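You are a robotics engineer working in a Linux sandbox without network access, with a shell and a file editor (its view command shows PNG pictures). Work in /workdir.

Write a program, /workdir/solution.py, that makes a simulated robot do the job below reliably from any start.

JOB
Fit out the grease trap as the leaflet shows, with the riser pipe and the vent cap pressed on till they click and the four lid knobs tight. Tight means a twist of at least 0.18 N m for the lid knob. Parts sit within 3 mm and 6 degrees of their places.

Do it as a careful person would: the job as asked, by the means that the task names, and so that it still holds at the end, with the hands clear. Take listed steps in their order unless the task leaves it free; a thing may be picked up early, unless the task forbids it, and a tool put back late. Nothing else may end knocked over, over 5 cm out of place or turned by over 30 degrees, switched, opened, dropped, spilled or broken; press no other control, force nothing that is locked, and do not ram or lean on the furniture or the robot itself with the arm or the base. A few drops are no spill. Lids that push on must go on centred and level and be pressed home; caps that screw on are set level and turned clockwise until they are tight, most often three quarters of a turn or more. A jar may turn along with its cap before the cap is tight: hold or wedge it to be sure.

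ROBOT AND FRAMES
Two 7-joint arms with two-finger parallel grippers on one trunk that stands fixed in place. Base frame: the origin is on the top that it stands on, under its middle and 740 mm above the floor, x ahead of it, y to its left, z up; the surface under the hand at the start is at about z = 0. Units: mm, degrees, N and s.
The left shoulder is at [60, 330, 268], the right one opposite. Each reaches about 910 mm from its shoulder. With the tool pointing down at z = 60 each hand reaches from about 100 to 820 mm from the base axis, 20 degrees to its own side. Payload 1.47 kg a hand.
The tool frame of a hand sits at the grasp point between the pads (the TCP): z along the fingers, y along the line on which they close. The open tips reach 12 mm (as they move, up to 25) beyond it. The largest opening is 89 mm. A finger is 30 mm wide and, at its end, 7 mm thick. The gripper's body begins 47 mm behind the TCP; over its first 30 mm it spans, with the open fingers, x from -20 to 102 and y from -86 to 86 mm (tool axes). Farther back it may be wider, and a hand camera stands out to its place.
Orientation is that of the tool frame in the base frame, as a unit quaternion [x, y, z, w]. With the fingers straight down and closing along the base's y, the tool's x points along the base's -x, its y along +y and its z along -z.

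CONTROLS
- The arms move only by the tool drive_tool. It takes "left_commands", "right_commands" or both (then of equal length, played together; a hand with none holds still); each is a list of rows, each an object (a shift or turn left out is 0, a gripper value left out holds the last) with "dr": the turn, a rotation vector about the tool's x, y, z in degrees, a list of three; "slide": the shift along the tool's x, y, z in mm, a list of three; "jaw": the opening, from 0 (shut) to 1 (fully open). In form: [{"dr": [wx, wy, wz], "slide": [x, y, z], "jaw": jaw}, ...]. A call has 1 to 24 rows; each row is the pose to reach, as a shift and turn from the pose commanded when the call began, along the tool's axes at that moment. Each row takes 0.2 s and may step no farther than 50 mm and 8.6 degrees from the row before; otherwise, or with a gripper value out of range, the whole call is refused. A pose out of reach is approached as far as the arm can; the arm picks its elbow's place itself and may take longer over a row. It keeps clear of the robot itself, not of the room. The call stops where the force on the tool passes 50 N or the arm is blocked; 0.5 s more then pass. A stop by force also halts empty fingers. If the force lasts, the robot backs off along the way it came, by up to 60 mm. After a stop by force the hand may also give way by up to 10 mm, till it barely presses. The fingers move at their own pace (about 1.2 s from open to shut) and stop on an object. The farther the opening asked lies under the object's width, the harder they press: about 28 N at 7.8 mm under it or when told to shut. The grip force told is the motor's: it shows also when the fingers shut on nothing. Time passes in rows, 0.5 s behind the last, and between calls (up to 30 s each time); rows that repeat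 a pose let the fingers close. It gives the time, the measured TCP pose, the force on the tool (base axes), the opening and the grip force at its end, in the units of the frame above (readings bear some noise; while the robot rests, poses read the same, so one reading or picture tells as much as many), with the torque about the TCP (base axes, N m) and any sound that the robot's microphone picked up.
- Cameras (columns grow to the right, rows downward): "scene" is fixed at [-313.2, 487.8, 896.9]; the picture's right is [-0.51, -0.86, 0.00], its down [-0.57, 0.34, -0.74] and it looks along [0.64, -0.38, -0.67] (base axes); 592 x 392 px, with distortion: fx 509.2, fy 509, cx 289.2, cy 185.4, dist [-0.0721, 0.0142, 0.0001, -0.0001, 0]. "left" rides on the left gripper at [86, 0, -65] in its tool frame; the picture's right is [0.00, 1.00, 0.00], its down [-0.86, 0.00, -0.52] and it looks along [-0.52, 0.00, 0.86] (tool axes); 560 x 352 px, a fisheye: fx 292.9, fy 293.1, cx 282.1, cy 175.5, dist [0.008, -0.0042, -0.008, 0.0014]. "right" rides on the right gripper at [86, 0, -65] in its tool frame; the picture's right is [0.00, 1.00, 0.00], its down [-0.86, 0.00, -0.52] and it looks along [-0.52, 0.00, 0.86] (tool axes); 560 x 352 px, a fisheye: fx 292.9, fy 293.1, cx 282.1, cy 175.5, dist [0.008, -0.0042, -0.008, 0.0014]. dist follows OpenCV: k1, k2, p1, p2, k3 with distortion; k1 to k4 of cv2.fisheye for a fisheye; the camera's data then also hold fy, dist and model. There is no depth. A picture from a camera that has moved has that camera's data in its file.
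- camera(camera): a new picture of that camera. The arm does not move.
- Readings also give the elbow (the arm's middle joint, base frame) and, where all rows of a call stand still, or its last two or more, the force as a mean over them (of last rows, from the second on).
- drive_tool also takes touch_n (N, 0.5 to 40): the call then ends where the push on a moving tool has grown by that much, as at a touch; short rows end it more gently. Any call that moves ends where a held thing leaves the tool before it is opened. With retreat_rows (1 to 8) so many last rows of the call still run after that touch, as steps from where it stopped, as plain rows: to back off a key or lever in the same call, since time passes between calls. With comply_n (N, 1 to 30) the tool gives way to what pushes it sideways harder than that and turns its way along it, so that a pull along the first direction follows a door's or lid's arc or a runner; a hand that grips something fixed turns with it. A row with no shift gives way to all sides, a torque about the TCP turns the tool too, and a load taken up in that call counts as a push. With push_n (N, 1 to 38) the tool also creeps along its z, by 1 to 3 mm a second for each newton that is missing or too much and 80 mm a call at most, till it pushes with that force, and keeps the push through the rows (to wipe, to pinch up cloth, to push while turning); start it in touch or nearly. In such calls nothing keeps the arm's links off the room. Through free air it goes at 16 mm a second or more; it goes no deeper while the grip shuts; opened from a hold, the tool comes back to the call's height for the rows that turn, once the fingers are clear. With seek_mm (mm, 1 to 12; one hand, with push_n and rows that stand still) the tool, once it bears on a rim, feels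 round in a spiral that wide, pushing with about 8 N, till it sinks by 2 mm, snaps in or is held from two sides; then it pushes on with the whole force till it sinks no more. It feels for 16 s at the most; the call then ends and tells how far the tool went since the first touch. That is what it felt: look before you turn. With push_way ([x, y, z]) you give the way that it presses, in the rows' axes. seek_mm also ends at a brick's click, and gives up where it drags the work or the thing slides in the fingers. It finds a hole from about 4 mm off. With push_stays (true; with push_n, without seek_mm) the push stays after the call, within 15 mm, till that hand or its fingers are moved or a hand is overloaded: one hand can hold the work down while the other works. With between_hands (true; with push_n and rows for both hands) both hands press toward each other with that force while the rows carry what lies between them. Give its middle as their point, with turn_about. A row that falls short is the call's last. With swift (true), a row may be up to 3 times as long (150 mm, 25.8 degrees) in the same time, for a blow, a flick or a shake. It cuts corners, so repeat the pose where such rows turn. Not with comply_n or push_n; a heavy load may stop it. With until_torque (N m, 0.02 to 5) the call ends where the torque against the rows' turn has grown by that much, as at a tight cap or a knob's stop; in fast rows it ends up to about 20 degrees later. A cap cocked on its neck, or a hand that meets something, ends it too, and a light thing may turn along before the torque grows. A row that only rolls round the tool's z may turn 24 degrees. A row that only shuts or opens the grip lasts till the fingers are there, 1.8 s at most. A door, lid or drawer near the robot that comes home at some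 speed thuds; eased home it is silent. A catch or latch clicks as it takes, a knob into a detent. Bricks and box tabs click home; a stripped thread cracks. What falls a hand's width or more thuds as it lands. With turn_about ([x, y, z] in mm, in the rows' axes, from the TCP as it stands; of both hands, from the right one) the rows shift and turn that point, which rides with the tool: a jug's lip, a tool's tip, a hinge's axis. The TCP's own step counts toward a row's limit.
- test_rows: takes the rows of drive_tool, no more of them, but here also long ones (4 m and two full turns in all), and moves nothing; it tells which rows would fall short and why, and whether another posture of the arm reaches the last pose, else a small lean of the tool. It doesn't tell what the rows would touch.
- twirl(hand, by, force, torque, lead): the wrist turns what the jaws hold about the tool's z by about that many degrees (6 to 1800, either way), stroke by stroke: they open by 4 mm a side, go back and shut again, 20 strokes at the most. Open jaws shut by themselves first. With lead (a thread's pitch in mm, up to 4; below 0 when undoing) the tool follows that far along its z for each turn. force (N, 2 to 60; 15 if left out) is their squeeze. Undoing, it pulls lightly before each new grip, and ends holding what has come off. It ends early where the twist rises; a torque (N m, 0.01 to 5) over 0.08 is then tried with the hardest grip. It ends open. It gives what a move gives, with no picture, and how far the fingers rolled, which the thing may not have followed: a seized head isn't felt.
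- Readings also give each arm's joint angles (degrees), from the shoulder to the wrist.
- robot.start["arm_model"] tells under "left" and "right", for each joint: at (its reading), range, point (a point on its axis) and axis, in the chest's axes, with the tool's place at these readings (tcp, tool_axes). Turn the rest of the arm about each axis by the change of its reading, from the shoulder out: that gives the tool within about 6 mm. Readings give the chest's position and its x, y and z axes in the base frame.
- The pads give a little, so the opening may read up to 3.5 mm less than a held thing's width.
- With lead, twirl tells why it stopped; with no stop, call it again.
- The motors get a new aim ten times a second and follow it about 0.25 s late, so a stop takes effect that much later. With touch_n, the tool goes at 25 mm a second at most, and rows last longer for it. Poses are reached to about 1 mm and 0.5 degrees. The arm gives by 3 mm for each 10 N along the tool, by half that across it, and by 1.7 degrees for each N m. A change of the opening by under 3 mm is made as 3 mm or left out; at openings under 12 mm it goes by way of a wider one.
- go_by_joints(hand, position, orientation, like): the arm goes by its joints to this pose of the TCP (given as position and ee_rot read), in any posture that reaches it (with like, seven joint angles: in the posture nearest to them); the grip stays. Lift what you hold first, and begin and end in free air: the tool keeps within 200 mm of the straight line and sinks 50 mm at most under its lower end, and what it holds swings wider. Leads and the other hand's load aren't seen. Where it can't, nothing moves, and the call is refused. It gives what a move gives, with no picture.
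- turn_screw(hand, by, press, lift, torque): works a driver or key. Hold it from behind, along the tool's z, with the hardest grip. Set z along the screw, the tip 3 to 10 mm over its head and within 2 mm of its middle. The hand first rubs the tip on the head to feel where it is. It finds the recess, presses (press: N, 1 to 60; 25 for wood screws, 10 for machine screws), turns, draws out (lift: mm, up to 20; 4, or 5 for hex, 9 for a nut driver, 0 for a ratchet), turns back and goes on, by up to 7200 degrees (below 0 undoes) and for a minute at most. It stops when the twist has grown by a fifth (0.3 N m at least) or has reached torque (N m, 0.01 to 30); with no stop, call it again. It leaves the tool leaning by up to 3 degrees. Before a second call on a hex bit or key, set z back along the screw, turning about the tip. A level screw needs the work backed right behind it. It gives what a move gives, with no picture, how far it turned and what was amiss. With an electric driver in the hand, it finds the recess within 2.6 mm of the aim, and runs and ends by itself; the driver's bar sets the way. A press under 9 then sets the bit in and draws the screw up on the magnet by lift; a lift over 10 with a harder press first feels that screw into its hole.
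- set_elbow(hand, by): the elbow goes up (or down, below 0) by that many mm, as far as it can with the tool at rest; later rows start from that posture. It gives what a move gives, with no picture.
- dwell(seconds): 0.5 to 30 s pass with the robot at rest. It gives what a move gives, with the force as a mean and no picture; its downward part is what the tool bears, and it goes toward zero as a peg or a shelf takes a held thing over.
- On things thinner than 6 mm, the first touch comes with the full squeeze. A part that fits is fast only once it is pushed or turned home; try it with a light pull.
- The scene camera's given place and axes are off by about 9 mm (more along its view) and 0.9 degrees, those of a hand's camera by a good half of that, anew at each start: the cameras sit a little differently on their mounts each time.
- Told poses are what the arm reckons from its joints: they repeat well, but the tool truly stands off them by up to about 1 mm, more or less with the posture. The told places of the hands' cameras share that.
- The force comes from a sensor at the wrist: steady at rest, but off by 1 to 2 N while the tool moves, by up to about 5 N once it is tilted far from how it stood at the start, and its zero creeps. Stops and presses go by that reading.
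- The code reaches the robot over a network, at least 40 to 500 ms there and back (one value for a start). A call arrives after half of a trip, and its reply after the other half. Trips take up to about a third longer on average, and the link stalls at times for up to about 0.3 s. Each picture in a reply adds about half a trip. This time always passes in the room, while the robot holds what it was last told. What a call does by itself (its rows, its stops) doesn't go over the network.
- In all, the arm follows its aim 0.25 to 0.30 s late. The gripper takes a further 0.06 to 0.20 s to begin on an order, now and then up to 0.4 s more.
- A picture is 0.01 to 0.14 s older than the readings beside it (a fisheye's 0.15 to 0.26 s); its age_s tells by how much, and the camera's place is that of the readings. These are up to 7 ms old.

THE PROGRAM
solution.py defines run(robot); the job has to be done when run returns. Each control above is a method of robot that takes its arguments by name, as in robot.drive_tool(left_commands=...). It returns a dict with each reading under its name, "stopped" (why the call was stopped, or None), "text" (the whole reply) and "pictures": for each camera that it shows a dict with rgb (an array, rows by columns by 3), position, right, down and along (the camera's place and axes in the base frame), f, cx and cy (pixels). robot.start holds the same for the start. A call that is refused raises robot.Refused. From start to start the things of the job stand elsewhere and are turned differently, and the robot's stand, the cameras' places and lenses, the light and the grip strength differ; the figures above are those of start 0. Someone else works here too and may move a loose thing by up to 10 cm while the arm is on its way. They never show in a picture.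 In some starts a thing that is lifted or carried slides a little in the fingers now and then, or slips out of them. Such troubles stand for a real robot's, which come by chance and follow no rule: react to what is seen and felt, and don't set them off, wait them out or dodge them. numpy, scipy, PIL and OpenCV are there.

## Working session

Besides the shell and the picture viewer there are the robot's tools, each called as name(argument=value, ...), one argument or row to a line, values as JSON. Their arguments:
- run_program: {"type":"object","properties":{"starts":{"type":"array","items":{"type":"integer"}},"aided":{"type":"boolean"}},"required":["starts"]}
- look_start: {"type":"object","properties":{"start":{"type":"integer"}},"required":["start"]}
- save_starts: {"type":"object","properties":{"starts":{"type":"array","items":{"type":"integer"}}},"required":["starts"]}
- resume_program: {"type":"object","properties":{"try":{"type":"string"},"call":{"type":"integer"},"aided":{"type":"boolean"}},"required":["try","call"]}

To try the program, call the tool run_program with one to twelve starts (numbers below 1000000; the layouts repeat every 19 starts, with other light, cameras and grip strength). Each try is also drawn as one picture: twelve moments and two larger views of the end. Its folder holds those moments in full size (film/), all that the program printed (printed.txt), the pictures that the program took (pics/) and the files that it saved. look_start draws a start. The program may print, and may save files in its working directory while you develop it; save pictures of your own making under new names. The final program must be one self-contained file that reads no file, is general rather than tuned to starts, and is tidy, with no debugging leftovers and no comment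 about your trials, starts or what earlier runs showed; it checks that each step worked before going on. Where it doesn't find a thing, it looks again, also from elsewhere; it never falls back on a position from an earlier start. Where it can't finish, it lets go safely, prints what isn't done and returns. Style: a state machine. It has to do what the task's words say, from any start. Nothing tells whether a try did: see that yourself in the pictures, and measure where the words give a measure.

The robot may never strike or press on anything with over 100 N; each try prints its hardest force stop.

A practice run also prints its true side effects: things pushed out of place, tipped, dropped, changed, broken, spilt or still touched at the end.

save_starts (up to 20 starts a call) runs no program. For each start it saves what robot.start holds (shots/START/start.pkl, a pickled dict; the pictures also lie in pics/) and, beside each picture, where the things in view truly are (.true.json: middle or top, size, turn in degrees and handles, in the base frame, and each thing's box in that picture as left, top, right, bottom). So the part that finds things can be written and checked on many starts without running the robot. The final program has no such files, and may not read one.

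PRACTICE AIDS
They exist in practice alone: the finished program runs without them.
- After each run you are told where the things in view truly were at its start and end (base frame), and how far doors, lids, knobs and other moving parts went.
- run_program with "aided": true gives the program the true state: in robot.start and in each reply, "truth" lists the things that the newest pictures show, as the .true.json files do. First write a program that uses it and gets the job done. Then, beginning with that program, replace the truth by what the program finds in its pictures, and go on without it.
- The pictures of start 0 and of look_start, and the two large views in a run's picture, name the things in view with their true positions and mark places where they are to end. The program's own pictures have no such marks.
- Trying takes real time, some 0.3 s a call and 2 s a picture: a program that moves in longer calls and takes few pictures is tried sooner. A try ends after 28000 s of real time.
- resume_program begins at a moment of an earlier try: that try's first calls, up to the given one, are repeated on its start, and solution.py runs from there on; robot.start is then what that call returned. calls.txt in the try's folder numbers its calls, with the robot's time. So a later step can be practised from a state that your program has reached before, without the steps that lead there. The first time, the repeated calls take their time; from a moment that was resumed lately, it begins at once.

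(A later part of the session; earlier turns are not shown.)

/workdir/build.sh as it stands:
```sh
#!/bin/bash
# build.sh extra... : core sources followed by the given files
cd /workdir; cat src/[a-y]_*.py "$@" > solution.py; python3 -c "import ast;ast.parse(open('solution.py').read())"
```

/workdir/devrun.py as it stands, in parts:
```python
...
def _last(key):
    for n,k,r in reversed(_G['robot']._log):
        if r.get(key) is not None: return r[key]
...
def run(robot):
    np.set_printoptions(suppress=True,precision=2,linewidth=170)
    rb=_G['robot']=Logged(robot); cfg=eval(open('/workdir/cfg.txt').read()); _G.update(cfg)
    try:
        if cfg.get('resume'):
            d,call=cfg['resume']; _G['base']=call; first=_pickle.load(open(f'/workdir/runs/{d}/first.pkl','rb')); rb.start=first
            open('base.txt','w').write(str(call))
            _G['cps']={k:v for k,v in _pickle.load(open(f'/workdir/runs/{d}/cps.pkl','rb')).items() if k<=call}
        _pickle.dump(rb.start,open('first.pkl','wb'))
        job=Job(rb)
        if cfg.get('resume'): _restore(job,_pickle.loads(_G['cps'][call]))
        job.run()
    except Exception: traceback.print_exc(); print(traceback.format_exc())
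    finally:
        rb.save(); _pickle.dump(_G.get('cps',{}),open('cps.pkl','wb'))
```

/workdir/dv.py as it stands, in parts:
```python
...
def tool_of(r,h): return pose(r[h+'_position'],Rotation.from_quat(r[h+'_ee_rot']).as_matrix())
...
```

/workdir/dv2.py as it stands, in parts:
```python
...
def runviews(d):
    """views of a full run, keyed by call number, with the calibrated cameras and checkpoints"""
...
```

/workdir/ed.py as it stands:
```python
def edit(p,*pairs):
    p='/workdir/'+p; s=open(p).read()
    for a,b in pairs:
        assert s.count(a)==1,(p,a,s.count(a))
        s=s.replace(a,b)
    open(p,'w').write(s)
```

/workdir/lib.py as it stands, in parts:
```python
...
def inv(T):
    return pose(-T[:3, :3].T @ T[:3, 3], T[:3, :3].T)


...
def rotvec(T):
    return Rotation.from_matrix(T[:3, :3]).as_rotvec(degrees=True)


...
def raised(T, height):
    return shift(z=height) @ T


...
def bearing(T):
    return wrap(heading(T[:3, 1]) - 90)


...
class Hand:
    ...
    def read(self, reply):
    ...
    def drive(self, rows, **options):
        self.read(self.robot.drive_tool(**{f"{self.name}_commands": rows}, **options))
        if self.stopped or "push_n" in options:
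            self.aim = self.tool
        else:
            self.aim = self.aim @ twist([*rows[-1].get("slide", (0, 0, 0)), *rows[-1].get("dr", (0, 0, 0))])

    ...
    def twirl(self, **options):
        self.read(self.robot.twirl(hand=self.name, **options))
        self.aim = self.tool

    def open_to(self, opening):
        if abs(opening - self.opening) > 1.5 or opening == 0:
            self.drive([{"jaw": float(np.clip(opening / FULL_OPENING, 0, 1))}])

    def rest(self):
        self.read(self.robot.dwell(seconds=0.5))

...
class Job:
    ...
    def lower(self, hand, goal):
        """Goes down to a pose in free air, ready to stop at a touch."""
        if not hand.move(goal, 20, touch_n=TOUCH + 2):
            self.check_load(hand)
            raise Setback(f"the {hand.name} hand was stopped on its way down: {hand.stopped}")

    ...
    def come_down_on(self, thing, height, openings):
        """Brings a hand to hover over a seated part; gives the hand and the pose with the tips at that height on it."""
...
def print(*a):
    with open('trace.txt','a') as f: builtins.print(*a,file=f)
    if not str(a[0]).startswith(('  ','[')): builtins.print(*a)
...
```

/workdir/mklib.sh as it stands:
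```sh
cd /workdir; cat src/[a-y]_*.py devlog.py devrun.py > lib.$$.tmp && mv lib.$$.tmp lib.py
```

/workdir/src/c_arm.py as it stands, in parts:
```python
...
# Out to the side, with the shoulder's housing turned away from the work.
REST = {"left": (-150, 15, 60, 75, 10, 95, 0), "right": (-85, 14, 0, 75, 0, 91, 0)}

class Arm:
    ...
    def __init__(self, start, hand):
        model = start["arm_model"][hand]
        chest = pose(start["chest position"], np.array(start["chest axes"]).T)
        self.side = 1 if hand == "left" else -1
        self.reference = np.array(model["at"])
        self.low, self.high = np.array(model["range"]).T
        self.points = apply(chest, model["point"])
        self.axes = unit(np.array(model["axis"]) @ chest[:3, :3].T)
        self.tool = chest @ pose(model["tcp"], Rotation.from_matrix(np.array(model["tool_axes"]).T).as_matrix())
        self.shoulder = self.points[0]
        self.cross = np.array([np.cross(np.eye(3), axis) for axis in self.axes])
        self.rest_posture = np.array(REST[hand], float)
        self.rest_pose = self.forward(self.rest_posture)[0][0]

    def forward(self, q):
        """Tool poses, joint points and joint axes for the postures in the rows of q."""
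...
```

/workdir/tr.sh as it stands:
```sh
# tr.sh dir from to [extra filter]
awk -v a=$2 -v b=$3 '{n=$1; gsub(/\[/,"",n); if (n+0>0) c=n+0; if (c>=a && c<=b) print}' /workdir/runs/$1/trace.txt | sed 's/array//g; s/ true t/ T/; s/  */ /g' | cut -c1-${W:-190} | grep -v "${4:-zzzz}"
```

```bash
cd /workdir && bash tr.sh 019_start23 53 135 "refit tank\|stock"; bash tr.sh 019_start23 470 999 "refit\|inspect\|load"; python3 - <<'E'
from dv2 import *
V,cps,R,first=runviews('runs/019_start28')
for i in list(range(351,357))+list(range(418,425)):
    n,k,r=R[i]; print(i,n,{a:b for a,b in k.items() if 'commands' not in a},r['left_moment'],r['left_ft_force'],r['left_position'],np.round(r['left_joint angles']),r.get('stopped'))
print(R[353][2]['text'][:900]); print(R[423][2]['text'][:900])
E
```

```text
 53 way tank (-9.1, (9.1)) at [ 285. -210.7 67. ] t0.0 err [ 0. -0.7 -0. ] T0 dyaw -0.1
 53 way lid (-11.7, (11.7)) at [ 274.6 -533.1 36.9] t0.3 err [-0.4 -0.1 -1.1] T0 dyaw -0.4
 53 way riser (3.1, (3.1)) at [417.9 -75. 19.3] t90.0 err [-0.1 -1. 0.3] T92
[53 t99 cpu35] CHOOSE 
[53 t99 cpu35] LOCATE riser
 60 inspect riser [(0.37, 0.48), (0.09, 0.16), (0.28, 0.48)] at [417.4 -74.5 19.3] t90.0 err [-0.6 -0.5 0.3] T92
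 60 way riser (3.0, (6.1)) at [417.4 -74.5 19.3] t90.0 err [-0.6 -0.5 0.3] T92
[60 t146 cpu37] PLAN riser
 plan right lean -105 w 39 cost 20.0 (5.9 1.6) op 48 50 spot [554. 108. 20.] tilt 89
[60 t146 cpu44] PICK riser
 65 refit riser (0.44, 1.0, 0.6) at [417.1 -74.9 19.3] t90.0 err [-0.9 -0.9 0.3] T92
 65 way riser (2.0, (6.0)) at [417.1 -74.9 19.3] t90.0 err [-0.9 -0.9 0.3] T92
 68 gripped right 40.0 
[70 t178 cpu44] SET_DOWN riser
 73 load riser [(0.47, [-1.5, 0.3, 1.5, 0.0, -0.0, -0.0]), (0.6, [-1.6, 0.2, 1.6, 0.0, -2.2, 0.0])] at [579. 107.3 202.8] t92.2 err [ 0. -1.7 -1.2] T92
Setback in SET_DOWN: the riser slipped out of the fingers
[74 t189 cpu44] RECOVER riser
[75 t191 cpu44] LOCATE riser
 81 inspect riser [(0.37, 0.46), (0.09, 0.18), (0.07, 0.15), (0.06, 0.09), (0.0, 0.02)] at [479.4 93.7 20.9] t102.0 err [ 1.4 -1.3 -3.1] T106
 81 way riser (0.4, (0.4)) at [479.4 93.7 20.9] t102.0 err [ 1.4 -1.3 -3.1] T106
 87 inspect riser [(0.33, 0.47), (0.08, 0.22), (0.27, 0.48)] at [478.7 93.6 23.4] t105.2 err [ 0.7 -1.4 -0.6] T106
 87 way riser (2.0, (2.5)) at [478.5 93.5 23.5] t105.8 err [ 0.5 -1.5 -0.5] T106
[87 t213 cpu47] PLAN riser
 plan left lean 45 w 37 cost 11.1 (3.8 2.4) op 56 48 spot [556. 204. -0.] tilt 0
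[87 t213 cpu51] PICK riser
 96 refit riser (0.45, 1.0, 1.9) at [478.6 95.1 23.5] t105.8 err [ 0.6 0.1 -0.5] T106
 96 way riser (2.0, (4.5)) at [478.6 95.1 23.5] t105.8 err [ 0.6 0.1 -0.5] T106
 99 gripped left 37.2 
[101 t253 cpu51] SET_DOWN riser
 104 load riser [(0.64, [0.0, 0.8, 0.2, -0.0, -0.0, 0.0]), (0.64, [0.1, 0.9, 0.3, 0.0, 0.7, 0.0])] at [556.7 203.9 210.5] t0.1 err [ 1.7 -0.1 -0.5] T1
 106 set down left -0.2 
[109 t278 cpu51] LOCATE riser
 115 inspect riser [(0.33, 0.47), (0.12, 0.25), (0.08, 0.15), (0.01, 0.02), (0.23, 0.47)] at [556.2 203.8 26. ] t0.0 err [ 1.2 -0.2 -0. ] T0
 115 way riser (0.0, (4.0)) at [556.2 203.8 25.8] t0.1 err [ 1.2 -0.2 -0.2] T0
[115 t286 cpu53] PLAN riser
 plan left lean 0 w 37 cost 4.3 (1.8 2.4) op 56 48 seat [ 285. -301. 60.] tilt 0
[115 t286 cpu54] PICK riser
 120 refit riser (0.57, 0.74, 0.7) at [556.3 204.4 25.8] t0.1 err [ 1.3 0.4 -0.2] T0
 120 way riser (1.1, (5.1)) at [556.3 204.4 25.8] t0.1 err [ 1.3 0.4 -0.2] T0
 123 gripped left 36.4 
[125 t312 cpu54] INSERT riser
 129 load riser [(0.7, [-0.0, 0.6, -0.4, -0.0, -0.0, -0.0]), (0.71, [0.0, 0.6, -0.4, 0.0, -0.0, -0.0])] at [ 284. -300.8 211.1] t0.2 err [0. 0.2 0.1] T0
 133 load riser [(0.53, [0.2, 0.1, -0.1, -0.0, -0.0, -0.0]), (0.53, [0.3, 0.1, -0.2, 0.0, 0.1, -0.0])] at [ 284.4 -300.6 106.7] t0.2 err [-0.6 -0.6 0.7] T0
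 135 inserted left ((1.5), ([ 0.1, -0.2, 0.7])) 
[472 t1294 cpu100] VERIFY knob
 478 verify knob (([-2.01, -1.35, 0.23]), ([1.62, 2.23, 0.12]), 0.0) 
[478 t1311 cpu101] CHOOSE knob
[478 t1311 cpu101] LOCATE knob
[484 t1324 cpu102] PLAN knob
 plan left lean 15 w 27 cost 7.0 (3.1 2.0) op 46 38 seat [ 201. -312. 125.] tilt 0
[484 t1324 cpu108] PICK knob
 496 gripped left 26.8 
[498 t1364 cpu108] INSERT knob
 499 refused left (([ 65., -23., -0., 146., 9., 45., 150.]), ([ 74., 29., 0., 83., 13., 58., 129.])) 
 501 refused left (([ 65., -25., 3., 115., 1., 90., 138.]), ([ 74., 29., 0., 83., 13., 58., 129.])) 
 503 refused left (([ 73., -25., -2., 115., -1., 90., 136.]), ([ 74., 29., 0., 83., 13., 58., 129.])) 
Setback in INSERT: there is no clear way for the left hand
[503 t1368 cpu108] RECOVER knob
 plan left lean 15 w 27 cost 6.8 (3.1 2.2) op 46 38 seat [ 201. -312. 125.] tilt 0
[503 t1368 cpu108] INSERT knob
 504 refused left (([ 73., -25., -2., 115., -1., 90., 136.]), ([72., 40., 0., 62., 15., 79., 84.])) 
 506 refused left (([ 69., -25., 3., 115., 1., 90., 83.]), ([72., 40., 0., 62., 15., 79., 84.])) 
 508 refused left (([ 69., -25., 2., 115., 1., 90., 83.]), ([72., 40., 0., 62., 15., 79., 84.])) 
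Setback in INSERT: there is no clear way for the left hand
[508 t1372 cpu108] RECOVER knob
 plan left lean 15 w 27 cost 12.3 (3.1 7.8) op 46 38 seat [ 201. -312. 125.] tilt 0
[508 t1372 cpu109] INSERT knob
 509 refused left (([ 69., -25., 2., 115., 1., 90., 83.]), ([ 54., 28., 30., 89., -19., 52., -166.])) 
 511 refused left (([ 56., -25., -1., 115., -0., 90., -104.]), ([ 54., 28., 30., 89., -19., 52., -166.])) 
 513 refused left (([ 52., -25., 0., 115., -0., 90., -150.]), ([ 54., 28., 30., 89., -19., 52., -166.])) 
Setback in INSERT: there is no clear way for the left hand
[513 t1380 cpu109] RECOVER knob
 plan left lean 15 w 27 cost 6.6 (3.1 2.0) op 46 38 spot [ 76. -144. 0.] tilt 0
[513 t1380 cpu110] SET_DOWN knob
 518 set down left 0.3 
[521 t1405 cpu110] LOCATE knob
[528 t1418 cpu111] PLAN knob
 plan left lean 0 w 27 cost 4.4 (2.1 2.3) op 46 38 seat [ 201. -312. 125.] tilt 0
[528 t1418 cpu114] PICK knob
 537 gripped left 26.4 
[539 t1448 cpu114] INSERT knob
 541 refused left (([ 75., 5., 3., 70., -0., 105., 48.]), ([78., 40., 0., 62., -0., 78., 48.])) 
 543 refused left (([ 75., 5., 3., 70., -0., 105., 48.]), ([78., 40., 0., 62., -0., 78., 48.])) 
 545 refused left (([ 75., 5., 3., 70., -0., 105., 48.]), ([78., 40., 0., 62., -0., 78., 48.])) 
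Setback in INSERT: there is no clear way for the left hand
[545 t1454 cpu114] RECOVER knob
 plan left lean 0 w 27 cost 4.6 (2.1 2.5) op 46 38 seat [ 201. -312. 125.] tilt 0
[545 t1454 cpu114] INSERT knob
 546 refused left (([ 75., 5., 3., 70., -0., 105., 48.]), ([ 78., 40., 0., 62., -0., 78., -27.])) 
 548 refused left (([ 70., 5., 8., 70., -1., 105., -27.]), ([ 78., 40., 0., 62., -0., 78., -27.])) 
 550 refused left (([ 70., 5., 8., 70., -1., 105., -26.]), ([ 78., 40., 0., 62., -0., 78., -27.])) 
Setback in INSERT: there is no clear way for the left hand
[550 t1459 cpu115] RECOVER knob
 plan left lean 0 w 27 cost 6.8 (2.1 4.8) op 46 38 seat [ 201. -312. 125.] tilt 0
[550 t1459 cpu115] INSERT knob
 552 refused left (([ 76., 5., 1., 70., -0., 105., -132.]), ([ 78., 40., 0., 62., -0., 78., -132.])) 
 554 refused left (([ 76., 5., 1., 70., -0., 105., -132.]), ([ 78., 40., 0., 62., -0., 78., -132.])) 
 556 refused left (([ 76., 5., 1., 70., -0., 105., -132.]), ([ 78., 40., 0., 62., -0., 78., -132.])) 
Setback in INSERT: there is no clear way for the left hand
[556 t1466 cpu115] RECOVER knob
 plan left lean 0 w 27 cost 4.4 (2.1 2.4) op 46 38 spot [ 76. -144. 0.] tilt 0
[556 t1466 cpu116] SET_DOWN knob
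 562 set down left 0.2 
[565 t1492 cpu116] LOCATE knob
[571 t1501 cpu117] PLAN knob
 plan left lean -30 w 27 cost 9.0 (3.0 2.9) op 46 38 seat [ 201. -312. 125.] tilt 0
[571 t1501 cpu129] PICK knob
Setback in PICK: the left hand was stopped on its way down: the pose is out of reach
[576 t1531 cpu129] RECOVER knob
[577 t1532 cpu129] LOCATE knob
[584 t1544 cpu130] PLAN knob
 plan left lean -30 w 27 cost 11.8 (5.9 2.9) op 46 38 seat [ 201. -312. 125.] tilt 0
[584 t1544 cpu145] PICK knob
 592 gripped left 27.6 
[594 t1582 cpu145] INSERT knob
 596 refused left (([ 64., -10., 2., 95., 0., 95., -104.]), ([ 67., 43., 0., 61., 30., 82., -104.])) 
 598 refused left (([ 64., -10., 2., 95., 0., 95., -105.]), ([ 67., 43., 0., 61., 30., 82., -104.])) 
 600 refused left (([ 64., -10., 2., 95., 0., 95., -104.]), ([ 67., 43., 0., 61., 30., 82., -104.])) 
Setback in INSERT: there is no clear way for the left hand
[600 t1591 cpu146] RECOVER knob
 plan left lean -30 w 27 cost 15.7 (5.9 6.8) op 46 38 seat [ 201. -312. 125.] tilt 0
[600 t1591 cpu146] INSERT knob
 601 refused left (([ 64., -10., 2., 95., 0., 95., -104.]), ([ 78., 17., 0., 109., -4., 24., 6.])) 
 603 refused left (([ 64., -10., 2., 95., 0., 95., -105.]), ([ 78., 17., 0., 109., -4., 24., 6.])) 
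 605 refused left (([ 68., -10., 4., 95., 0., 95., -50.]), ([ 78., 17., 0., 109., -4., 24., 6.])) 
Setback in INSERT: there is no clear way for the left hand
[605 t1596 cpu147] FINISH knob
 611 set down left 0.0 
Not done: knob, capTraceback (most recent call last):
  File "<stdin>", line 4, in <module>
KeyError: 'left_moment'
```

```bash
cd /workdir && python3 - <<'E'
from dv2 import *
V,cps,R,first=runviews('runs/019_start28')
for i in list(range(349,357))+list(range(410,425)):
    n,k,r=R[i]
    if 'left_moment' in r: print(i,n,{a:b for a,b in k.items() if 'commands' not in a and a in('touch_n','until_torque')},r['left_moment'],r['left_ft_force'],r['left_position'],np.round(r['left_joint angles']),r['left_opening'],r.get('stopped'))
print(R[353][2]['text'][:1000]); print(R[423][2]['text'][:400]); print({k:v for k,v in R[353][2].items() if 'right' not in k and k not in('truth','text')})
V,cps,R,first=runviews('runs/019_start23')
for i in (70,71,72,74,75): 
    n,k,r=R[i]; print(i,n,r['time_s'],r['right_position'],r['right_opening'],r.get('stopped'),r.get('heard'))
E
```

```text
349 drive_tool {'touch_n': 6.0} [0.0, 0.03, 0.0] [0.3, -0.1, 0.0] [177.0, 29.3, 60.7] [ 65.  -8.   4. 158.   1.  30. 142.] 46.0 None
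350 dwell {} [0.0, 0.04, 0.0] [0.4, -0.1, -0.1] [176.9, 29.2, 61.0] [ 65.  -9.   4. 158.   1.  30. 142.] 46.0 None
352 drive_tool {} [0.03, 0.02, 0.0] [0.2, -0.3, -0.1] [177.8, 29.8, 61.1] [ 65.  -9.   4. 158.   1.  30. 141.] 46.0 None
353 drive_tool {'touch_n': 4.0} [0.02, 0.04, 0.01] [0.3, -0.3, 0.1] [178.2, 29.5, 29.6] [ 64.  -2.   4. 159.   0.  23. 142.] 46.0 None
354 drive_tool {} [0.01, 0.03, 0.0] [0.3, -0.1, 0.4] [178.3, 29.4, 29.8] [ 64.  -2.   4. 159.   0.  23. 142.] 26.8 None
355 drive_tool {'touch_n': 18} [-0.01, 0.07, 0.0] [0.5, 0.0, -0.3] [178.3, 29.6, 60.3] [ 64.  -8.   4. 158.   1.  30. 141.] 26.8 None
356 drive_tool {} [0.04, 0.11, 0.01] [0.8, -0.3, -0.4] [178.0, 29.9, 214.5] [ 68. -28.   1. 146.   0.  63. 142.] 26.8 None
410 drive_tool {} [0.05, 0.07, 0.0] [0.6, -0.4, -0.5] [562.9, 232.0, 215.0] [ 13.   9.  -2. 109.   0.  63. 161.] 25.5 None
411 go_by_joints {} [0.06, 0.08, 0.0] [0.6, -0.5, 0.0] [249.3, -259.3, 214.6] [  49.   34.   33.   77.  -19.   74. -157.] 25.5 None
412 dwell {} [0.05, 0.09, 0.0] [0.6, -0.4, 0.0] [249.5, -259.3, 214.8] [  49.   34.   33.   77.  -19.   74. -157.] 25.5 None
414 drive_tool {} [0.03, 0.06, 0.0] [0.5, -0.3, -0.2] [249.0, -260.7, 214.4] [  49.   34.   33.   77.  -19.   74. -157.] 25.5 None
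415 drive_tool {'touch_n': 6.0} [0.02, 0.05, 0.0] [0.4, -0.2, -0.3] [249.7, -260.5, 176.1] [  50.   35.   30.   81.  -19.   68. -157.] 25.5 None
416 dwell {} [0.01, 0.07, 0.01] [0.5, -0.1, -0.3] [249.6, -260.4, 176.4] [  50.   35.   30.   81.  -19.   68. -157.] 25.5 None
418 drive_tool {'touch_n': 4.0} [0.01, 0.03, 0.0] [0.2, -0.1, 0.1] [249.3, -260.7, 169.2] [  50.   36.   30.   82.  -19.   68. -156.] 25.5 None
419 drive_tool {'touch_n': 4.0} [0.06, 0.04, 0.03] [0.7, -0.9, 0.4] [250.3, -261.1, 154.7] [  50.   37.   30.   83.  -19.   66. -156.] 25.5 stopped in row 5 (left hand): the force on the tool changed by as much as was asked; the commanded pose now lies on the row's line, as far along as the tool got
420 drive_tool {} [0.05, 0.07, 0.0] [0.5, -0.4, -0.1] [250.3, -261.1, 154.6] [  50.   37.   30.   83.  -19.   66. -156.] 38.0 None
421 drive_tool {} [0.04, 0.07, 0.0] [0.5, -0.3, -0.4] [249.7, -260.9, 184.8] [  50.   35.   31.   80.  -19.   70. -156.] 38.0 None
422 drive_tool {} [0.03, 0.06, 0.0] [0.5, -0.2, 0.1] [249.7, -260.5, 195.1] [  50.   35.   31.   79.  -18.   71. -156.] 38.0 None
423 drive_tool {} [-0.02, 0.06, 0.0] [0.5, 0.1, -0.1] [249.8, -260.7, 195.6] [  50.   35.   31.   79.  -18.   71. -156.] 38.0 None
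424 drive_tool {} [0.0, 0.07, 0.0] [0.5, -0.1, 0.1] [249.8, -260.7, 195.5] [  50.   35.   31.   79.  -18.   71. -156.] 38.0 None
time_s: 790.5
left_position: [178.2, 29.5, 29.6]
left_ee_rot: [0.8, 0.6, 0.0, -0.001]
left_ft_force: [0.3, -0.3, 0.1]
left_moment: [0.02, 0.04, 0.01]
left_opening: 46.0
left_grasp_force: 0.0
left_joint angles: [64.3, -1.8, 4.2, 159.0, 0.5, 22.9, 141.9]
left_elbow: [75.1, 289.1, 562.0]
right_position: [107.7, -866.6, 376.3]
right_ee_rot: [0.735, -0.678, -0.001, -0.001]
right_ft_force: [0.5, -0.3, -1.5]
right_moment: [0.03, 0.07, -0.02]
right_opening: 43.9
right_grasp_force: 0.1
right_joint angles: [-82.3, 14.1, -3.3, 74.9, 0.8, 91.2, -0.2]
right_elbow: [72.8, -451.9, 538.8]
left joints allow a turn about the tool's z of: [310.0, -30.0]
chest position: [-0.2, 0.1, 268.2]
chest axes: [[1.0, 0.0, 0.0], [0.0, 1.0, 0.0], [0.0, 0.0, 1.0]]
time_s: 1012.5
left_position: [249.8, -260.7, 195.6]
left_ee_rot: [0.492, 0.871, 0.002, 0.001]
left_ft_force: [0.5, 0.1, -0.1]
left_moment: [-0.02, 0.06, 0.0]
left_opening: 38.0
left_grasp_force: 0.1
left_joint angles: [50.2, 34.7, 31.0, 79.0, -18.3, 71.3, -156.3]
left_elbow: [170.0, 156.1, 483.1]
left hand out of reach, approached as far as the arm can: row 1 (row 1: the arm would meet the other 
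{'stopped': None, 'time_s': 790.5, 'left_position': [178.2, 29.5, 29.6], 'left_ee_rot': [0.8, 0.6, 0.0, -0.001], 'left_ft_force': [0.3, -0.3, 0.1], 'left_moment': [0.02, 0.04, 0.01], 'left_opening': 46.0, 'left_grasp_force': 0.0, 'left_joint angles': [64.3, -1.8, 4.2, 159.0, 0.5, 22.9, 141.9], 'left_elbow': [75.1, 289.1, 562.0], "left joints allow a turn about the tool's z of": [310.0, -30.0], 'chest position': [-0.2, 0.1, 268.2], 'chest axes': [[1.0, 0.0, 0.0], [0.0, 1.0, 0.0], [0.0, 0.0, 1.0]], 'pictures': {}}
70 drive_tool 178.3 [418.2, -58.7, 223.2] 40.0 None None
71 go_by_joints 181.1 [563.5, 107.8, 223.3] 40.0 None None
72 dwell 182.4 [563.2, 107.6, 223.2] 40.0 None None
74 drive_tool 189.4 [563.0, 107.3, 78.6] 0.0 stopped in row 8 (right hand): the held thing left the tool; the commanded pose is now the measured one None
75 drive_tool 191.2 [563.1, 106.8, 223.2] 0.0 None None
```

```bash
cd /workdir && python3 - <<'E'
from dv2 import *
for d,h,c in (('019_start28','right',324),('019_start19','right',291),('019_start19','right',350),('019_start23','right',411),('019_start32','left',480)):
    V,cps,R,first=runviews('runs/'+d); print(d)
    for i in range(c-1,c+6):
        n,k,r=R[i]
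        if 'left_moment' in r: print(' ',i,n,r[h+'_moment'],r[h+'_ft_force'],r[h+'_position'],round(bearing(tool_of(r,h)),1),r[h+'_opening'],r[h+'_grasp_force'],[round(t['yaw']) for t in r.get('truth') or [] if 'knob' in t['name']],r.get('heard'))
    print([l for l in R[c+1][2]['text'].split('\n') if not l.startswith(('left','right','chest','time'))])
    print([l for l in R[c][2]['text'].split('\n') if not l.startswith(('left','right','chest','time'))])
E
```

```text
019_start28
  323 drive_tool [-0.01, 0.05, -0.01] [0.4, 0.0, -1.3] [246.0, -61.3, 156.6] 74.3 43.9 0.0 [55, 170, -53, -1] None
  324 twirl [0.01, 0.07, -0.01] [0.5, -0.1, -1.5] [249.8, -60.0, 154.6] 74.2 41.6 0.1 [55, -9, -53, -1] None
  325 twirl [0.05, 0.06, -0.01] [0.4, -0.4, -1.4] [249.4, -60.3, 153.2] 85.1 42.1 0.1 [55, 152, -53, -1] None
  326 drive_tool [0.03, -0.01, 0.17] [-2.2, -2.1, 1.4] [249.4, -60.3, 153.2] 85.1 26.0 27.6 [55, 152, -53, -1] None
  327 drive_tool [0.0, 0.29, -0.36] [2.5, 2.2, -1.4] [249.4, -60.2, 153.2] 84.1 26.0 27.8 [55, 151, -53, -1] None
  328 drive_tool [0.04, 0.07, -0.02] [0.6, -0.3, -1.3] [249.4, -60.2, 153.1] 84.7 43.9 0.1 [55, 151, -53, -1] None
  329 drive_tool [0.03, 0.08, -0.01] [0.6, -0.3, -1.4] [248.8, -60.9, 183.0] 84.7 43.9 0.1 [55, 151, -53, -1] None
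['fingers rolled: 542.0', 'strokes: 5', 'stopped: the twist at the wrist rose to the torque asked for']
['fingers rolled: 900.0', 'strokes: 6']
019_start19
  290 drive_tool [0.02, 0.05, 0.0] [0.3, 0.0, 0.3] [420.5, -160.8, 156.4] 44.7 43.9 0.0 [38, -21, -177, 60] None
  291 twirl [0.08, 0.03, 0.02] [0.1, -0.5, -0.1] [420.2, -160.5, 153.7] 54.8 41.8 0.0 [38, -21, 14, 60] None
  292 twirl [0.0, 0.06, 0.02] [0.2, 0.1, -0.2] [420.2, -160.2, 150.5] -165.9 42.1 0.1 [38, -21, 171, 60] None
  293 drive_tool [-0.3, -0.23, -0.14] [-0.3, 0.1, -0.3] [420.2, -160.2, 150.5] -165.9 25.9 27.6 [38, -21, 171, 60] None
  294 drive_tool [0.06, 0.04, 0.03] [-0.3, 0.5, 0.2] [420.2, -160.2, 150.5] -166.3 25.9 27.8 [38, -21, 170, 60] None
  295 drive_tool [0.05, 0.02, 0.02] [0.0, -0.2, -0.1] [420.2, -160.2, 150.5] -166.3 43.9 0.0 [38, -21, 170, 60] None
  296 drive_tool [0.06, 0.1, 0.02] [0.6, -0.3, -0.5] [420.1, -160.5, 181.4] -166.3 43.9 0.0 [38, -21, 170, 60] None
['fingers rolled: 552.0', 'strokes: 6', 'stopped: the twist at the wrist rose to the torque asked for']
['fingers rolled: 890.0', 'strokes: 6']
019_start19
  349 drive_tool [0.04, 0.07, 0.02] [0.4, -0.2, -0.4] [249.9, 40.0, 156.3] 89.8 43.9 0.1 [38, -45, 170, 60] None
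  350 twirl [0.08, 0.02, 0.02] [0.0, -0.5, -0.3] [250.4, 40.0, 152.3] 89.4 41.8 0.0 [38, 135, 171, 60] None
  351 twirl [0.06, -0.04, 0.02] [-0.4, -0.3, 0.0] [250.4, 40.4, 150.8] -130.5 42.1 0.0 [38, -64, 171, 60] None
  352 drive_tool [-0.2, -0.27, -0.02] [-0.6, 0.5, -0.1] [250.4, 40.4, 150.8] -130.6 25.9 27.5 [38, -64, 171, 60] None
  353 drive_tool [-0.06, -0.15, 0.03] [-0.8, 0.4, -0.2] [250.4, 40.5, 150.8] -138.1 25.9 28.0 [38, -70, 171, 60] None
  354 drive_tool [0.07, 0.03, 0.02] [0.1, -0.4, -0.1] [250.4, 40.5, 150.7] -137.7 43.9 0.0 [38, -70, 171, 60] None
  355 drive_tool [0.02, 0.07, 0.02] [0.4, 0.0, 0.5] [250.2, 40.7, 180.8] -137.8 43.9 0.2 [38, -70, 171, 60] None
['fingers rolled: 563.0', 'strokes: 6', 'stopped: the twist at the wrist rose to the torque asked for']
['fingers rolled: 900.0', 'strokes: 6']
019_start23
  410 drive_tool [0.06, -0.07, 0.02] [-0.3, -0.4, 0.5] [197.4, -112.3, 156.2] 30.3 44.0 0.1 [-16, -16, -134, 97] None
  411 twirl [0.09, -0.01, 0.01] [0.1, -0.5, 0.5] [199.1, -111.2, 154.4] 79.7 42.0 0.0 [-16, -146, -134, 97] None
  412 twirl [0.01, -0.04, 0.01] [-0.1, 0.0, 0.8] [199.2, -110.7, 153.9] 80.2 42.4 0.1 [-16, -29, -134, 97] None
  413 drive_tool [-0.04, -0.09, 0.17] [-0.5, 0.0, 1.1] [199.2, -110.7, 153.9] 80.2 26.4 27.7 [-16, -29, -134, 97] None
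  414 drive_tool [0.17, -0.1, 0.0] [-0.2, -0.1, 0.5] [199.2, -110.8, 154.0] 79.4 26.0 27.8 [-16, -31, -134, 97] None
  415 drive_tool [0.02, -0.05, 0.02] [-0.2, -0.1, 0.6] [199.2, -110.9, 154.0] 79.4 44.4 0.1 [-16, -31, -134, 97] None
  416 drive_tool [0.02, -0.03, 0.02] [-0.1, -0.2, 0.8] [198.6, -111.5, 184.1] 79.4 44.4 0.1 [-16, -31, -134, 97] None
['fingers rolled: 191.0', 'strokes: 3', 'stopped: the twist at the wrist rose to the torque asked for']
['fingers rolled: 1210.0', 'strokes: 7']
019_start32
  479 drive_tool [0.07, -0.01, -0.01] [-0.2, -0.5, -0.2] [188.2, 54.3, 156.9] -95.1 43.7 0.0 [-121, -39, 165, -10] None
  480 twirl [0.06, -0.01, -0.01] [-0.2, -0.4, -0.5] [187.5, 56.1, 152.7] -45.3 41.7 0.1 [-121, -39, 34, -10] None
  481 twirl [0.07, 0.05, -0.02] [0.1, -0.5, -0.3] [187.6, 56.3, 150.3] 64.6 41.2 0.1 [-121, -39, 143, -10] None
  482 drive_tool [0.08, 0.13, 0.02] [-0.3, 0.5, 0.9] [187.6, 56.3, 150.3] 64.6 27.2 27.7 [-121, -39, 143, -10] None
  483 drive_tool [0.13, 0.01, -0.15] [-0.1, -1.2, -0.2] [187.6, 56.3, 150.3] 64.3 27.2 28.0 [-121, -39, 143, -10] None
  484 drive_tool [0.1, -0.04, -0.01] [-0.4, -0.7, -0.2] [187.6, 56.3, 150.2] 64.6 44.0 0.0 [-121, -39, 143, -10] None
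  485 drive_tool [0.07, -0.03, -0.01] [-0.5, -0.5, -0.9] [187.7, 56.6, 180.7] 64.6 44.0 0.0 [-121, -39, 143, -10] None
['fingers rolled: 232.0', 'strokes: 4', 'stopped: the twist at the wrist rose to the torque asked for']
['fingers rolled: 1210.0', 'strokes: 7']
```

```bash
cd /workdir && python3 - <<'E'
from ed import edit
edit('devrun.py',("        job.run()\n","        if cfg.get('hook'): exec(open('/workdir/'+cfg['hook']).read(),dict(globals(),job=job,rb=rb))\n        else: job.run()\n"))
edit('src/c_arm.py',('''REST = {"left": (-150, 15, 60, 75, 10, 95, 0), "right": (-85, 14, 0, 75, 0, 91, 0)}''','''REST = np.array([-150.0, 15, 60, 75, 10, 95, 0])'''),
("""        self.rest_posture = np.array(REST[hand], float)
        self.rest_pose = self.forward(self.rest_posture)[0][0]
""","""        self.rest_pose = self.forward(REST)[0][0]
"""))
import subprocess; subprocess.run("sed -i 's/[a-z]*\.arm\.rest_posture/REST/g' src/*.py sim0.py",shell=True)
E
grep -n "REST" src/*.py sim0.py | cut -c1-140
cat > h1.py <<'E'
thing=job.thing
hand, tool = job.come_down_on(thing, 7, (44, 27))
job.lower(hand, raised(tool, 3.5))
yaw=lambda:[t['yaw'] for t in _last('truth') if 'knob' in t['name'] and t['centre'][2]>100]
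for _ in range(4):
    hand.twirl(by=1800, force=20, torque=0.2, lead=1.0); print('  twirl',hand.stopped,yaw())
    if hand.stopped: break
hand.open_to(0); b=hand.tool
hand.rest(); print('  shut',hand.moment,hand.force,hand.opening,yaw())
for k in range(26):
    hand.drive([{'dr':[0,0,1]},{'dr':[0,0,2]}]+[{'dr':[0,0,3]}]*6); m=hand.moment; hand.rest()
    print('  step',k,rotvec(inv(b)@hand.tool).round(1),m,hand.moment,hand.force,hand.opening,yaw(),rb._log[-1][2].get('heard'),rb._log[-2][2].get('heard'))
    if abs(hand.moment[2])>0.6 : break
hand.open_to(44)
E
echo "dict(resume=('019_start19',283),hook='h1.py')" > cfg.txt; ./build.sh devlog.py devrun.py
```

```text
src/c_arm.py:8:REST = np.array([-150.0, 15, 60, 75, 10, 95, 0])
src/c_arm.py:27:        self.rest_pose = self.forward(REST)[0][0]
src/j_plan.py:70:        q = REST if idle_parked else other.joints
src/k_move.py:18:            self.travel(hand, hand.arm.rest_pose, REST)
sim0.py:29:    for h in hands: h.joints=REST; h.parked=True
sim0.py:43:                    for a in hands: a.parked=a is not p.hand; a.joints=REST<stdin>:8: SyntaxWarning: invalid escape sequence '\.'
```

resume_program(
  try="019_start19",
  call=283,
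  aided=true,
)

```text
start 19: the program ran to its end; ended at 733 s after 64 calls; force stops 0; side effects: none; picture: runs/020_start19/film.png
truly, at the start (base frame, mm): grease trap tank middle [335.0, -60.0, 67.0], turned -90.0 degrees; inlet baffle middle [396.0, 345.0, 59.0], turned -78.0 degrees; outlet baffle middle [407.0, 296.0, 57.0], turned -78.0 degrees; strainer basket middle [430.0, 209.0, 59.0], turned -78.0 degrees; trap lid middle [319.0, -395.0, 38.0], turned -131.0 degrees; riser pipe middle [317.0, 165.0, 34.0], turned -78.0 degrees; lid knob middle [512.0, 418.0, 10.0], turned 38.0 degrees; lid knob middle [236.0, 443.0, 10.0], turned -21.0 degrees; lid knob middle [199.0, 313.0, 18.0], turned -61.0 degrees; lid knob middle [467.0, 81.0, 10.0], turned 60.0 degrees; vent cap middle [305.0, 222.0, 18.0], turned 53.0 degrees; leaflet middle [603.0, -60.0, 133.0], turned -90.0 degrees; trap parts board middle [355.0, 250.0, 17.0], turned -78.0 degrees
truly, at the end (base frame, mm): grease trap tank middle [335.0, -60.0, 67.0], turned -90.0 degrees; inlet baffle middle [335.0, -15.0, 62.0], turned 90.0 degrees; outlet baffle middle [335.0, -109.0, 60.0], turned 90.0 degrees; strainer basket middle [334.0, 26.0, 62.0], turned -90.0 degrees; trap lid middle [335.0, -61.0, 138.0], turned -90.0 degrees; riser pipe middle [335.0, -150.0, 80.0], turned 141.0 degrees; lid knob middle [512.0, 418.0, 10.0], turned 38.0 degrees; lid knob middle [236.0, 443.0, 10.0], turned -21.0 degrees; lid knob middle [420.0, -160.0, 131.0], turned 144.0 degrees; lid knob middle [467.0, 81.0, 10.0], turned 60.0 degrees; vent cap middle [305.0, 222.0, 18.0], turned 53.0 degrees; leaflet middle [603.0, -60.0, 133.0], turned -90.0 degrees; trap lid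 board middle [358.0, -370.0, 9.0], turned -83.0 degrees; trap parts board middle [355.0, 250.0, 17.0], turned -78.0 degrees
truly, parts that move: tile snapper lever turns from 0 (shut) to 55 (open) degrees: -0 at the start, -0 to -0 on the way, -0 at the end; green trial tile slides from 0 (shut) to 4 (open) mm: 0 at the start, 0 to 0 on the way, 0 at the end
```

```bash
cd /workdir && cat runs/020*/trace.txt | cut -c1-170
```

```text
   288 refit closed tank (0.69, 1.0, 0.8) at [335.7 -60.7  67. ] t0.0 err [ 0.7 -0.7  0. ] true t0 dyaw -0.2
   288 refit knob (0.65, 0.84, 5.1) at [ 419.7 -159.8  135.9] t0.0 err [-0.3  0.2  0.9] true t0
   288 refit knob (0.65, 0.84, 1.7) at [ 419.6 -159.9  136.1] t0.0 err [-0.4  0.1  1.1] true t0
  twirl  [13.0]
  twirl the twist at the wrist rose to the torque asked for [179.0]
  shut [-0.09  0.18 -0.14] [ 0.8 -0.7  0.3] 25.9 [179.0]
  step 0 [-0.1 -0.   2.7] [0.18 0.15 0.18] [-0.23  0.1  -0.16] [ 0.8 -0.5 -0.4] 25.9 [177.0] None None
  step 1 [-0.2 -0.   5.6] [-0.29 -0.27 -0.01] [0.31 0.25 0.15] [-0.1 -0.5 -0.3] 25.9 [174.0] None None
  step 2 [-0.3  0.1  8.7] [-0.04  0.03  0.21] [0.34 0.27 0.11] [ 0.2 -0.7  0.2] 25.6 [172.0] None None
  step 3 [-0.2  0.  11.8] [ 0.13  0.08 -0.12] [ 0.18  0.17 -0.08] [ 0.9 -0.6  0. ] 25.6 [169.0] None None
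  step 4 [-0.1 -0.3 14.5] [0.34 0.12 0.22] [0.16 0.13 0.02] [ 0.6 -0.6  0.1] 25.9 [166.0] None None
  step 5 [-0.1 -0.2 17.3] [-0.07 -0.16  0.13] [-0.06 -0.13 -0.08] [ 0.4 -0.3 -0.2] 25.9 [164.0] None None
  step 6 [-0.  -0.2 20.5] [0.29 0.15 0.21] [ 0.08 -0.04 -0.03] [ 0.  -0.6 -0.3] 25.9 [161.0] None None
  step 7 [-0.  -0.  23.5] [-0.13  0.15  0.39] [0.29 0.19 0.31] [ 0.3 -0.3  0.2] 25.9 [158.0] None None
  step 8 [-0.2  0.1 26.2] [0.23 0.26 0.34] [0.32 0.16 0.33] [ 0.5 -0.5 -0.2] 25.9 [156.0] None None
  step 9 [-0.1  0.1 29.1] [-0.1  -0.13  0.11] [-0.27  0.25  0.25] [-0.6 -0.5  1.2] 25.9 [153.0] None None
  step 10 [-0.2  0.2 32.4] [ 0.13 -0.01  0.19] [-0.15  0.32  0.35] [0.7 0.1 0.8] 25.9 [151.0] None None
  step 11 [-0.1 -0.  35.2] [0.21 0.12 0.37] [0.09 0.16 0.4 ] [ 0.  -0.3  0.4] 26.3 [148.0] None None
  step 12 [-0.1  0.1 38.2] [-0.09  0.1   0.36] [0.14 0.11 0.28] [ 1.2 -0.1  0.1] 26.3 [147.0] None None
  step 13 [-0.1  0.1 41.3] [0.1  0.06 0.24] [0.03 0.01 0.11] [ 0.5  0.  -0.2] 26.6 [147.0] None None
  step 14 [-0.2  0.2 44.5] [0.1  0.01 0.15] [ 0.06 -0.05  0.09] [ 0.2 -0.7 -0.4] 27.4 [146.0] None None
  step 15 [-0.1  0.  47.3] [0.01 0.15 0.24] [ 0.03 -0.02  0.06] [0.5 0.5 0.1] 27.7 [145.0] None None
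  step 16 [-0.   0.  50.4] [-0.05  0.11  0.35] [0.03 0.12 0.3 ] [ 0.7  0.4 -0.3] 27.7 [145.0] None None
  step 17 [-0.  -0.1 53.4] [ 0.05 -0.07  0.2 ] [0.14 0.02 0.25] [-2.5  1.  -0.1] 27.7 [144.0] None None
  step 18 [-0.  -0.1 56.5] [-0.2   0.23  0.19] [0.12 0.09 0.25] [ 1.8 -1.1  0. ] 28.1 [144.0] None None
  step 19 [ 0.  -0.  59.4] [-0.07  0.04  0.14] [-0.12  0.03  0.04] [-0.1  1.4 -0.2] 28.1 [144.0] None None
  step 20 [ 0.1  0.1 62.3] [ 0.04 -0.01  0.03] [0.19 0.03 0.04] [ 1.1 -1.1 -0.2] 28.1 [144.0] None None
  step 21 [ 0.1  0.2 65.5] [0.07 0.13 0.2 ] [0.04 0.01 0.02] [ 0.7  0.3 -0.2] 27.7 [144.0] None None
  step 22 [ 0.1  0.2 68.7] [ 0.24 -0.03  0.02] [0.02 0.13 0.06] [ 1.3  1.6 -0.1] 27.7 [144.0] None None
  step 23 [ 0.3  0.3 71.7] [0.03 0.14 0.13] [-0.04  0.17  0.08] [ 0.4  0.2 -0.2] 27.4 [144.0] None None
  step 24 [ 0.2  0.1 74.9] [ 0.09  0.01 -0.12] [-0.12  0.11 -0.15] [-1.4  2.4 -0.7] 26.6 [144.0] None None
  step 25 [ 0.4 -0.1 77.8] [ 0.16  0.12 -0.1 ] [ 0.11  0.15 -0.13] [-0.7  3.   0. ] 26.3 [144.0] None None
```

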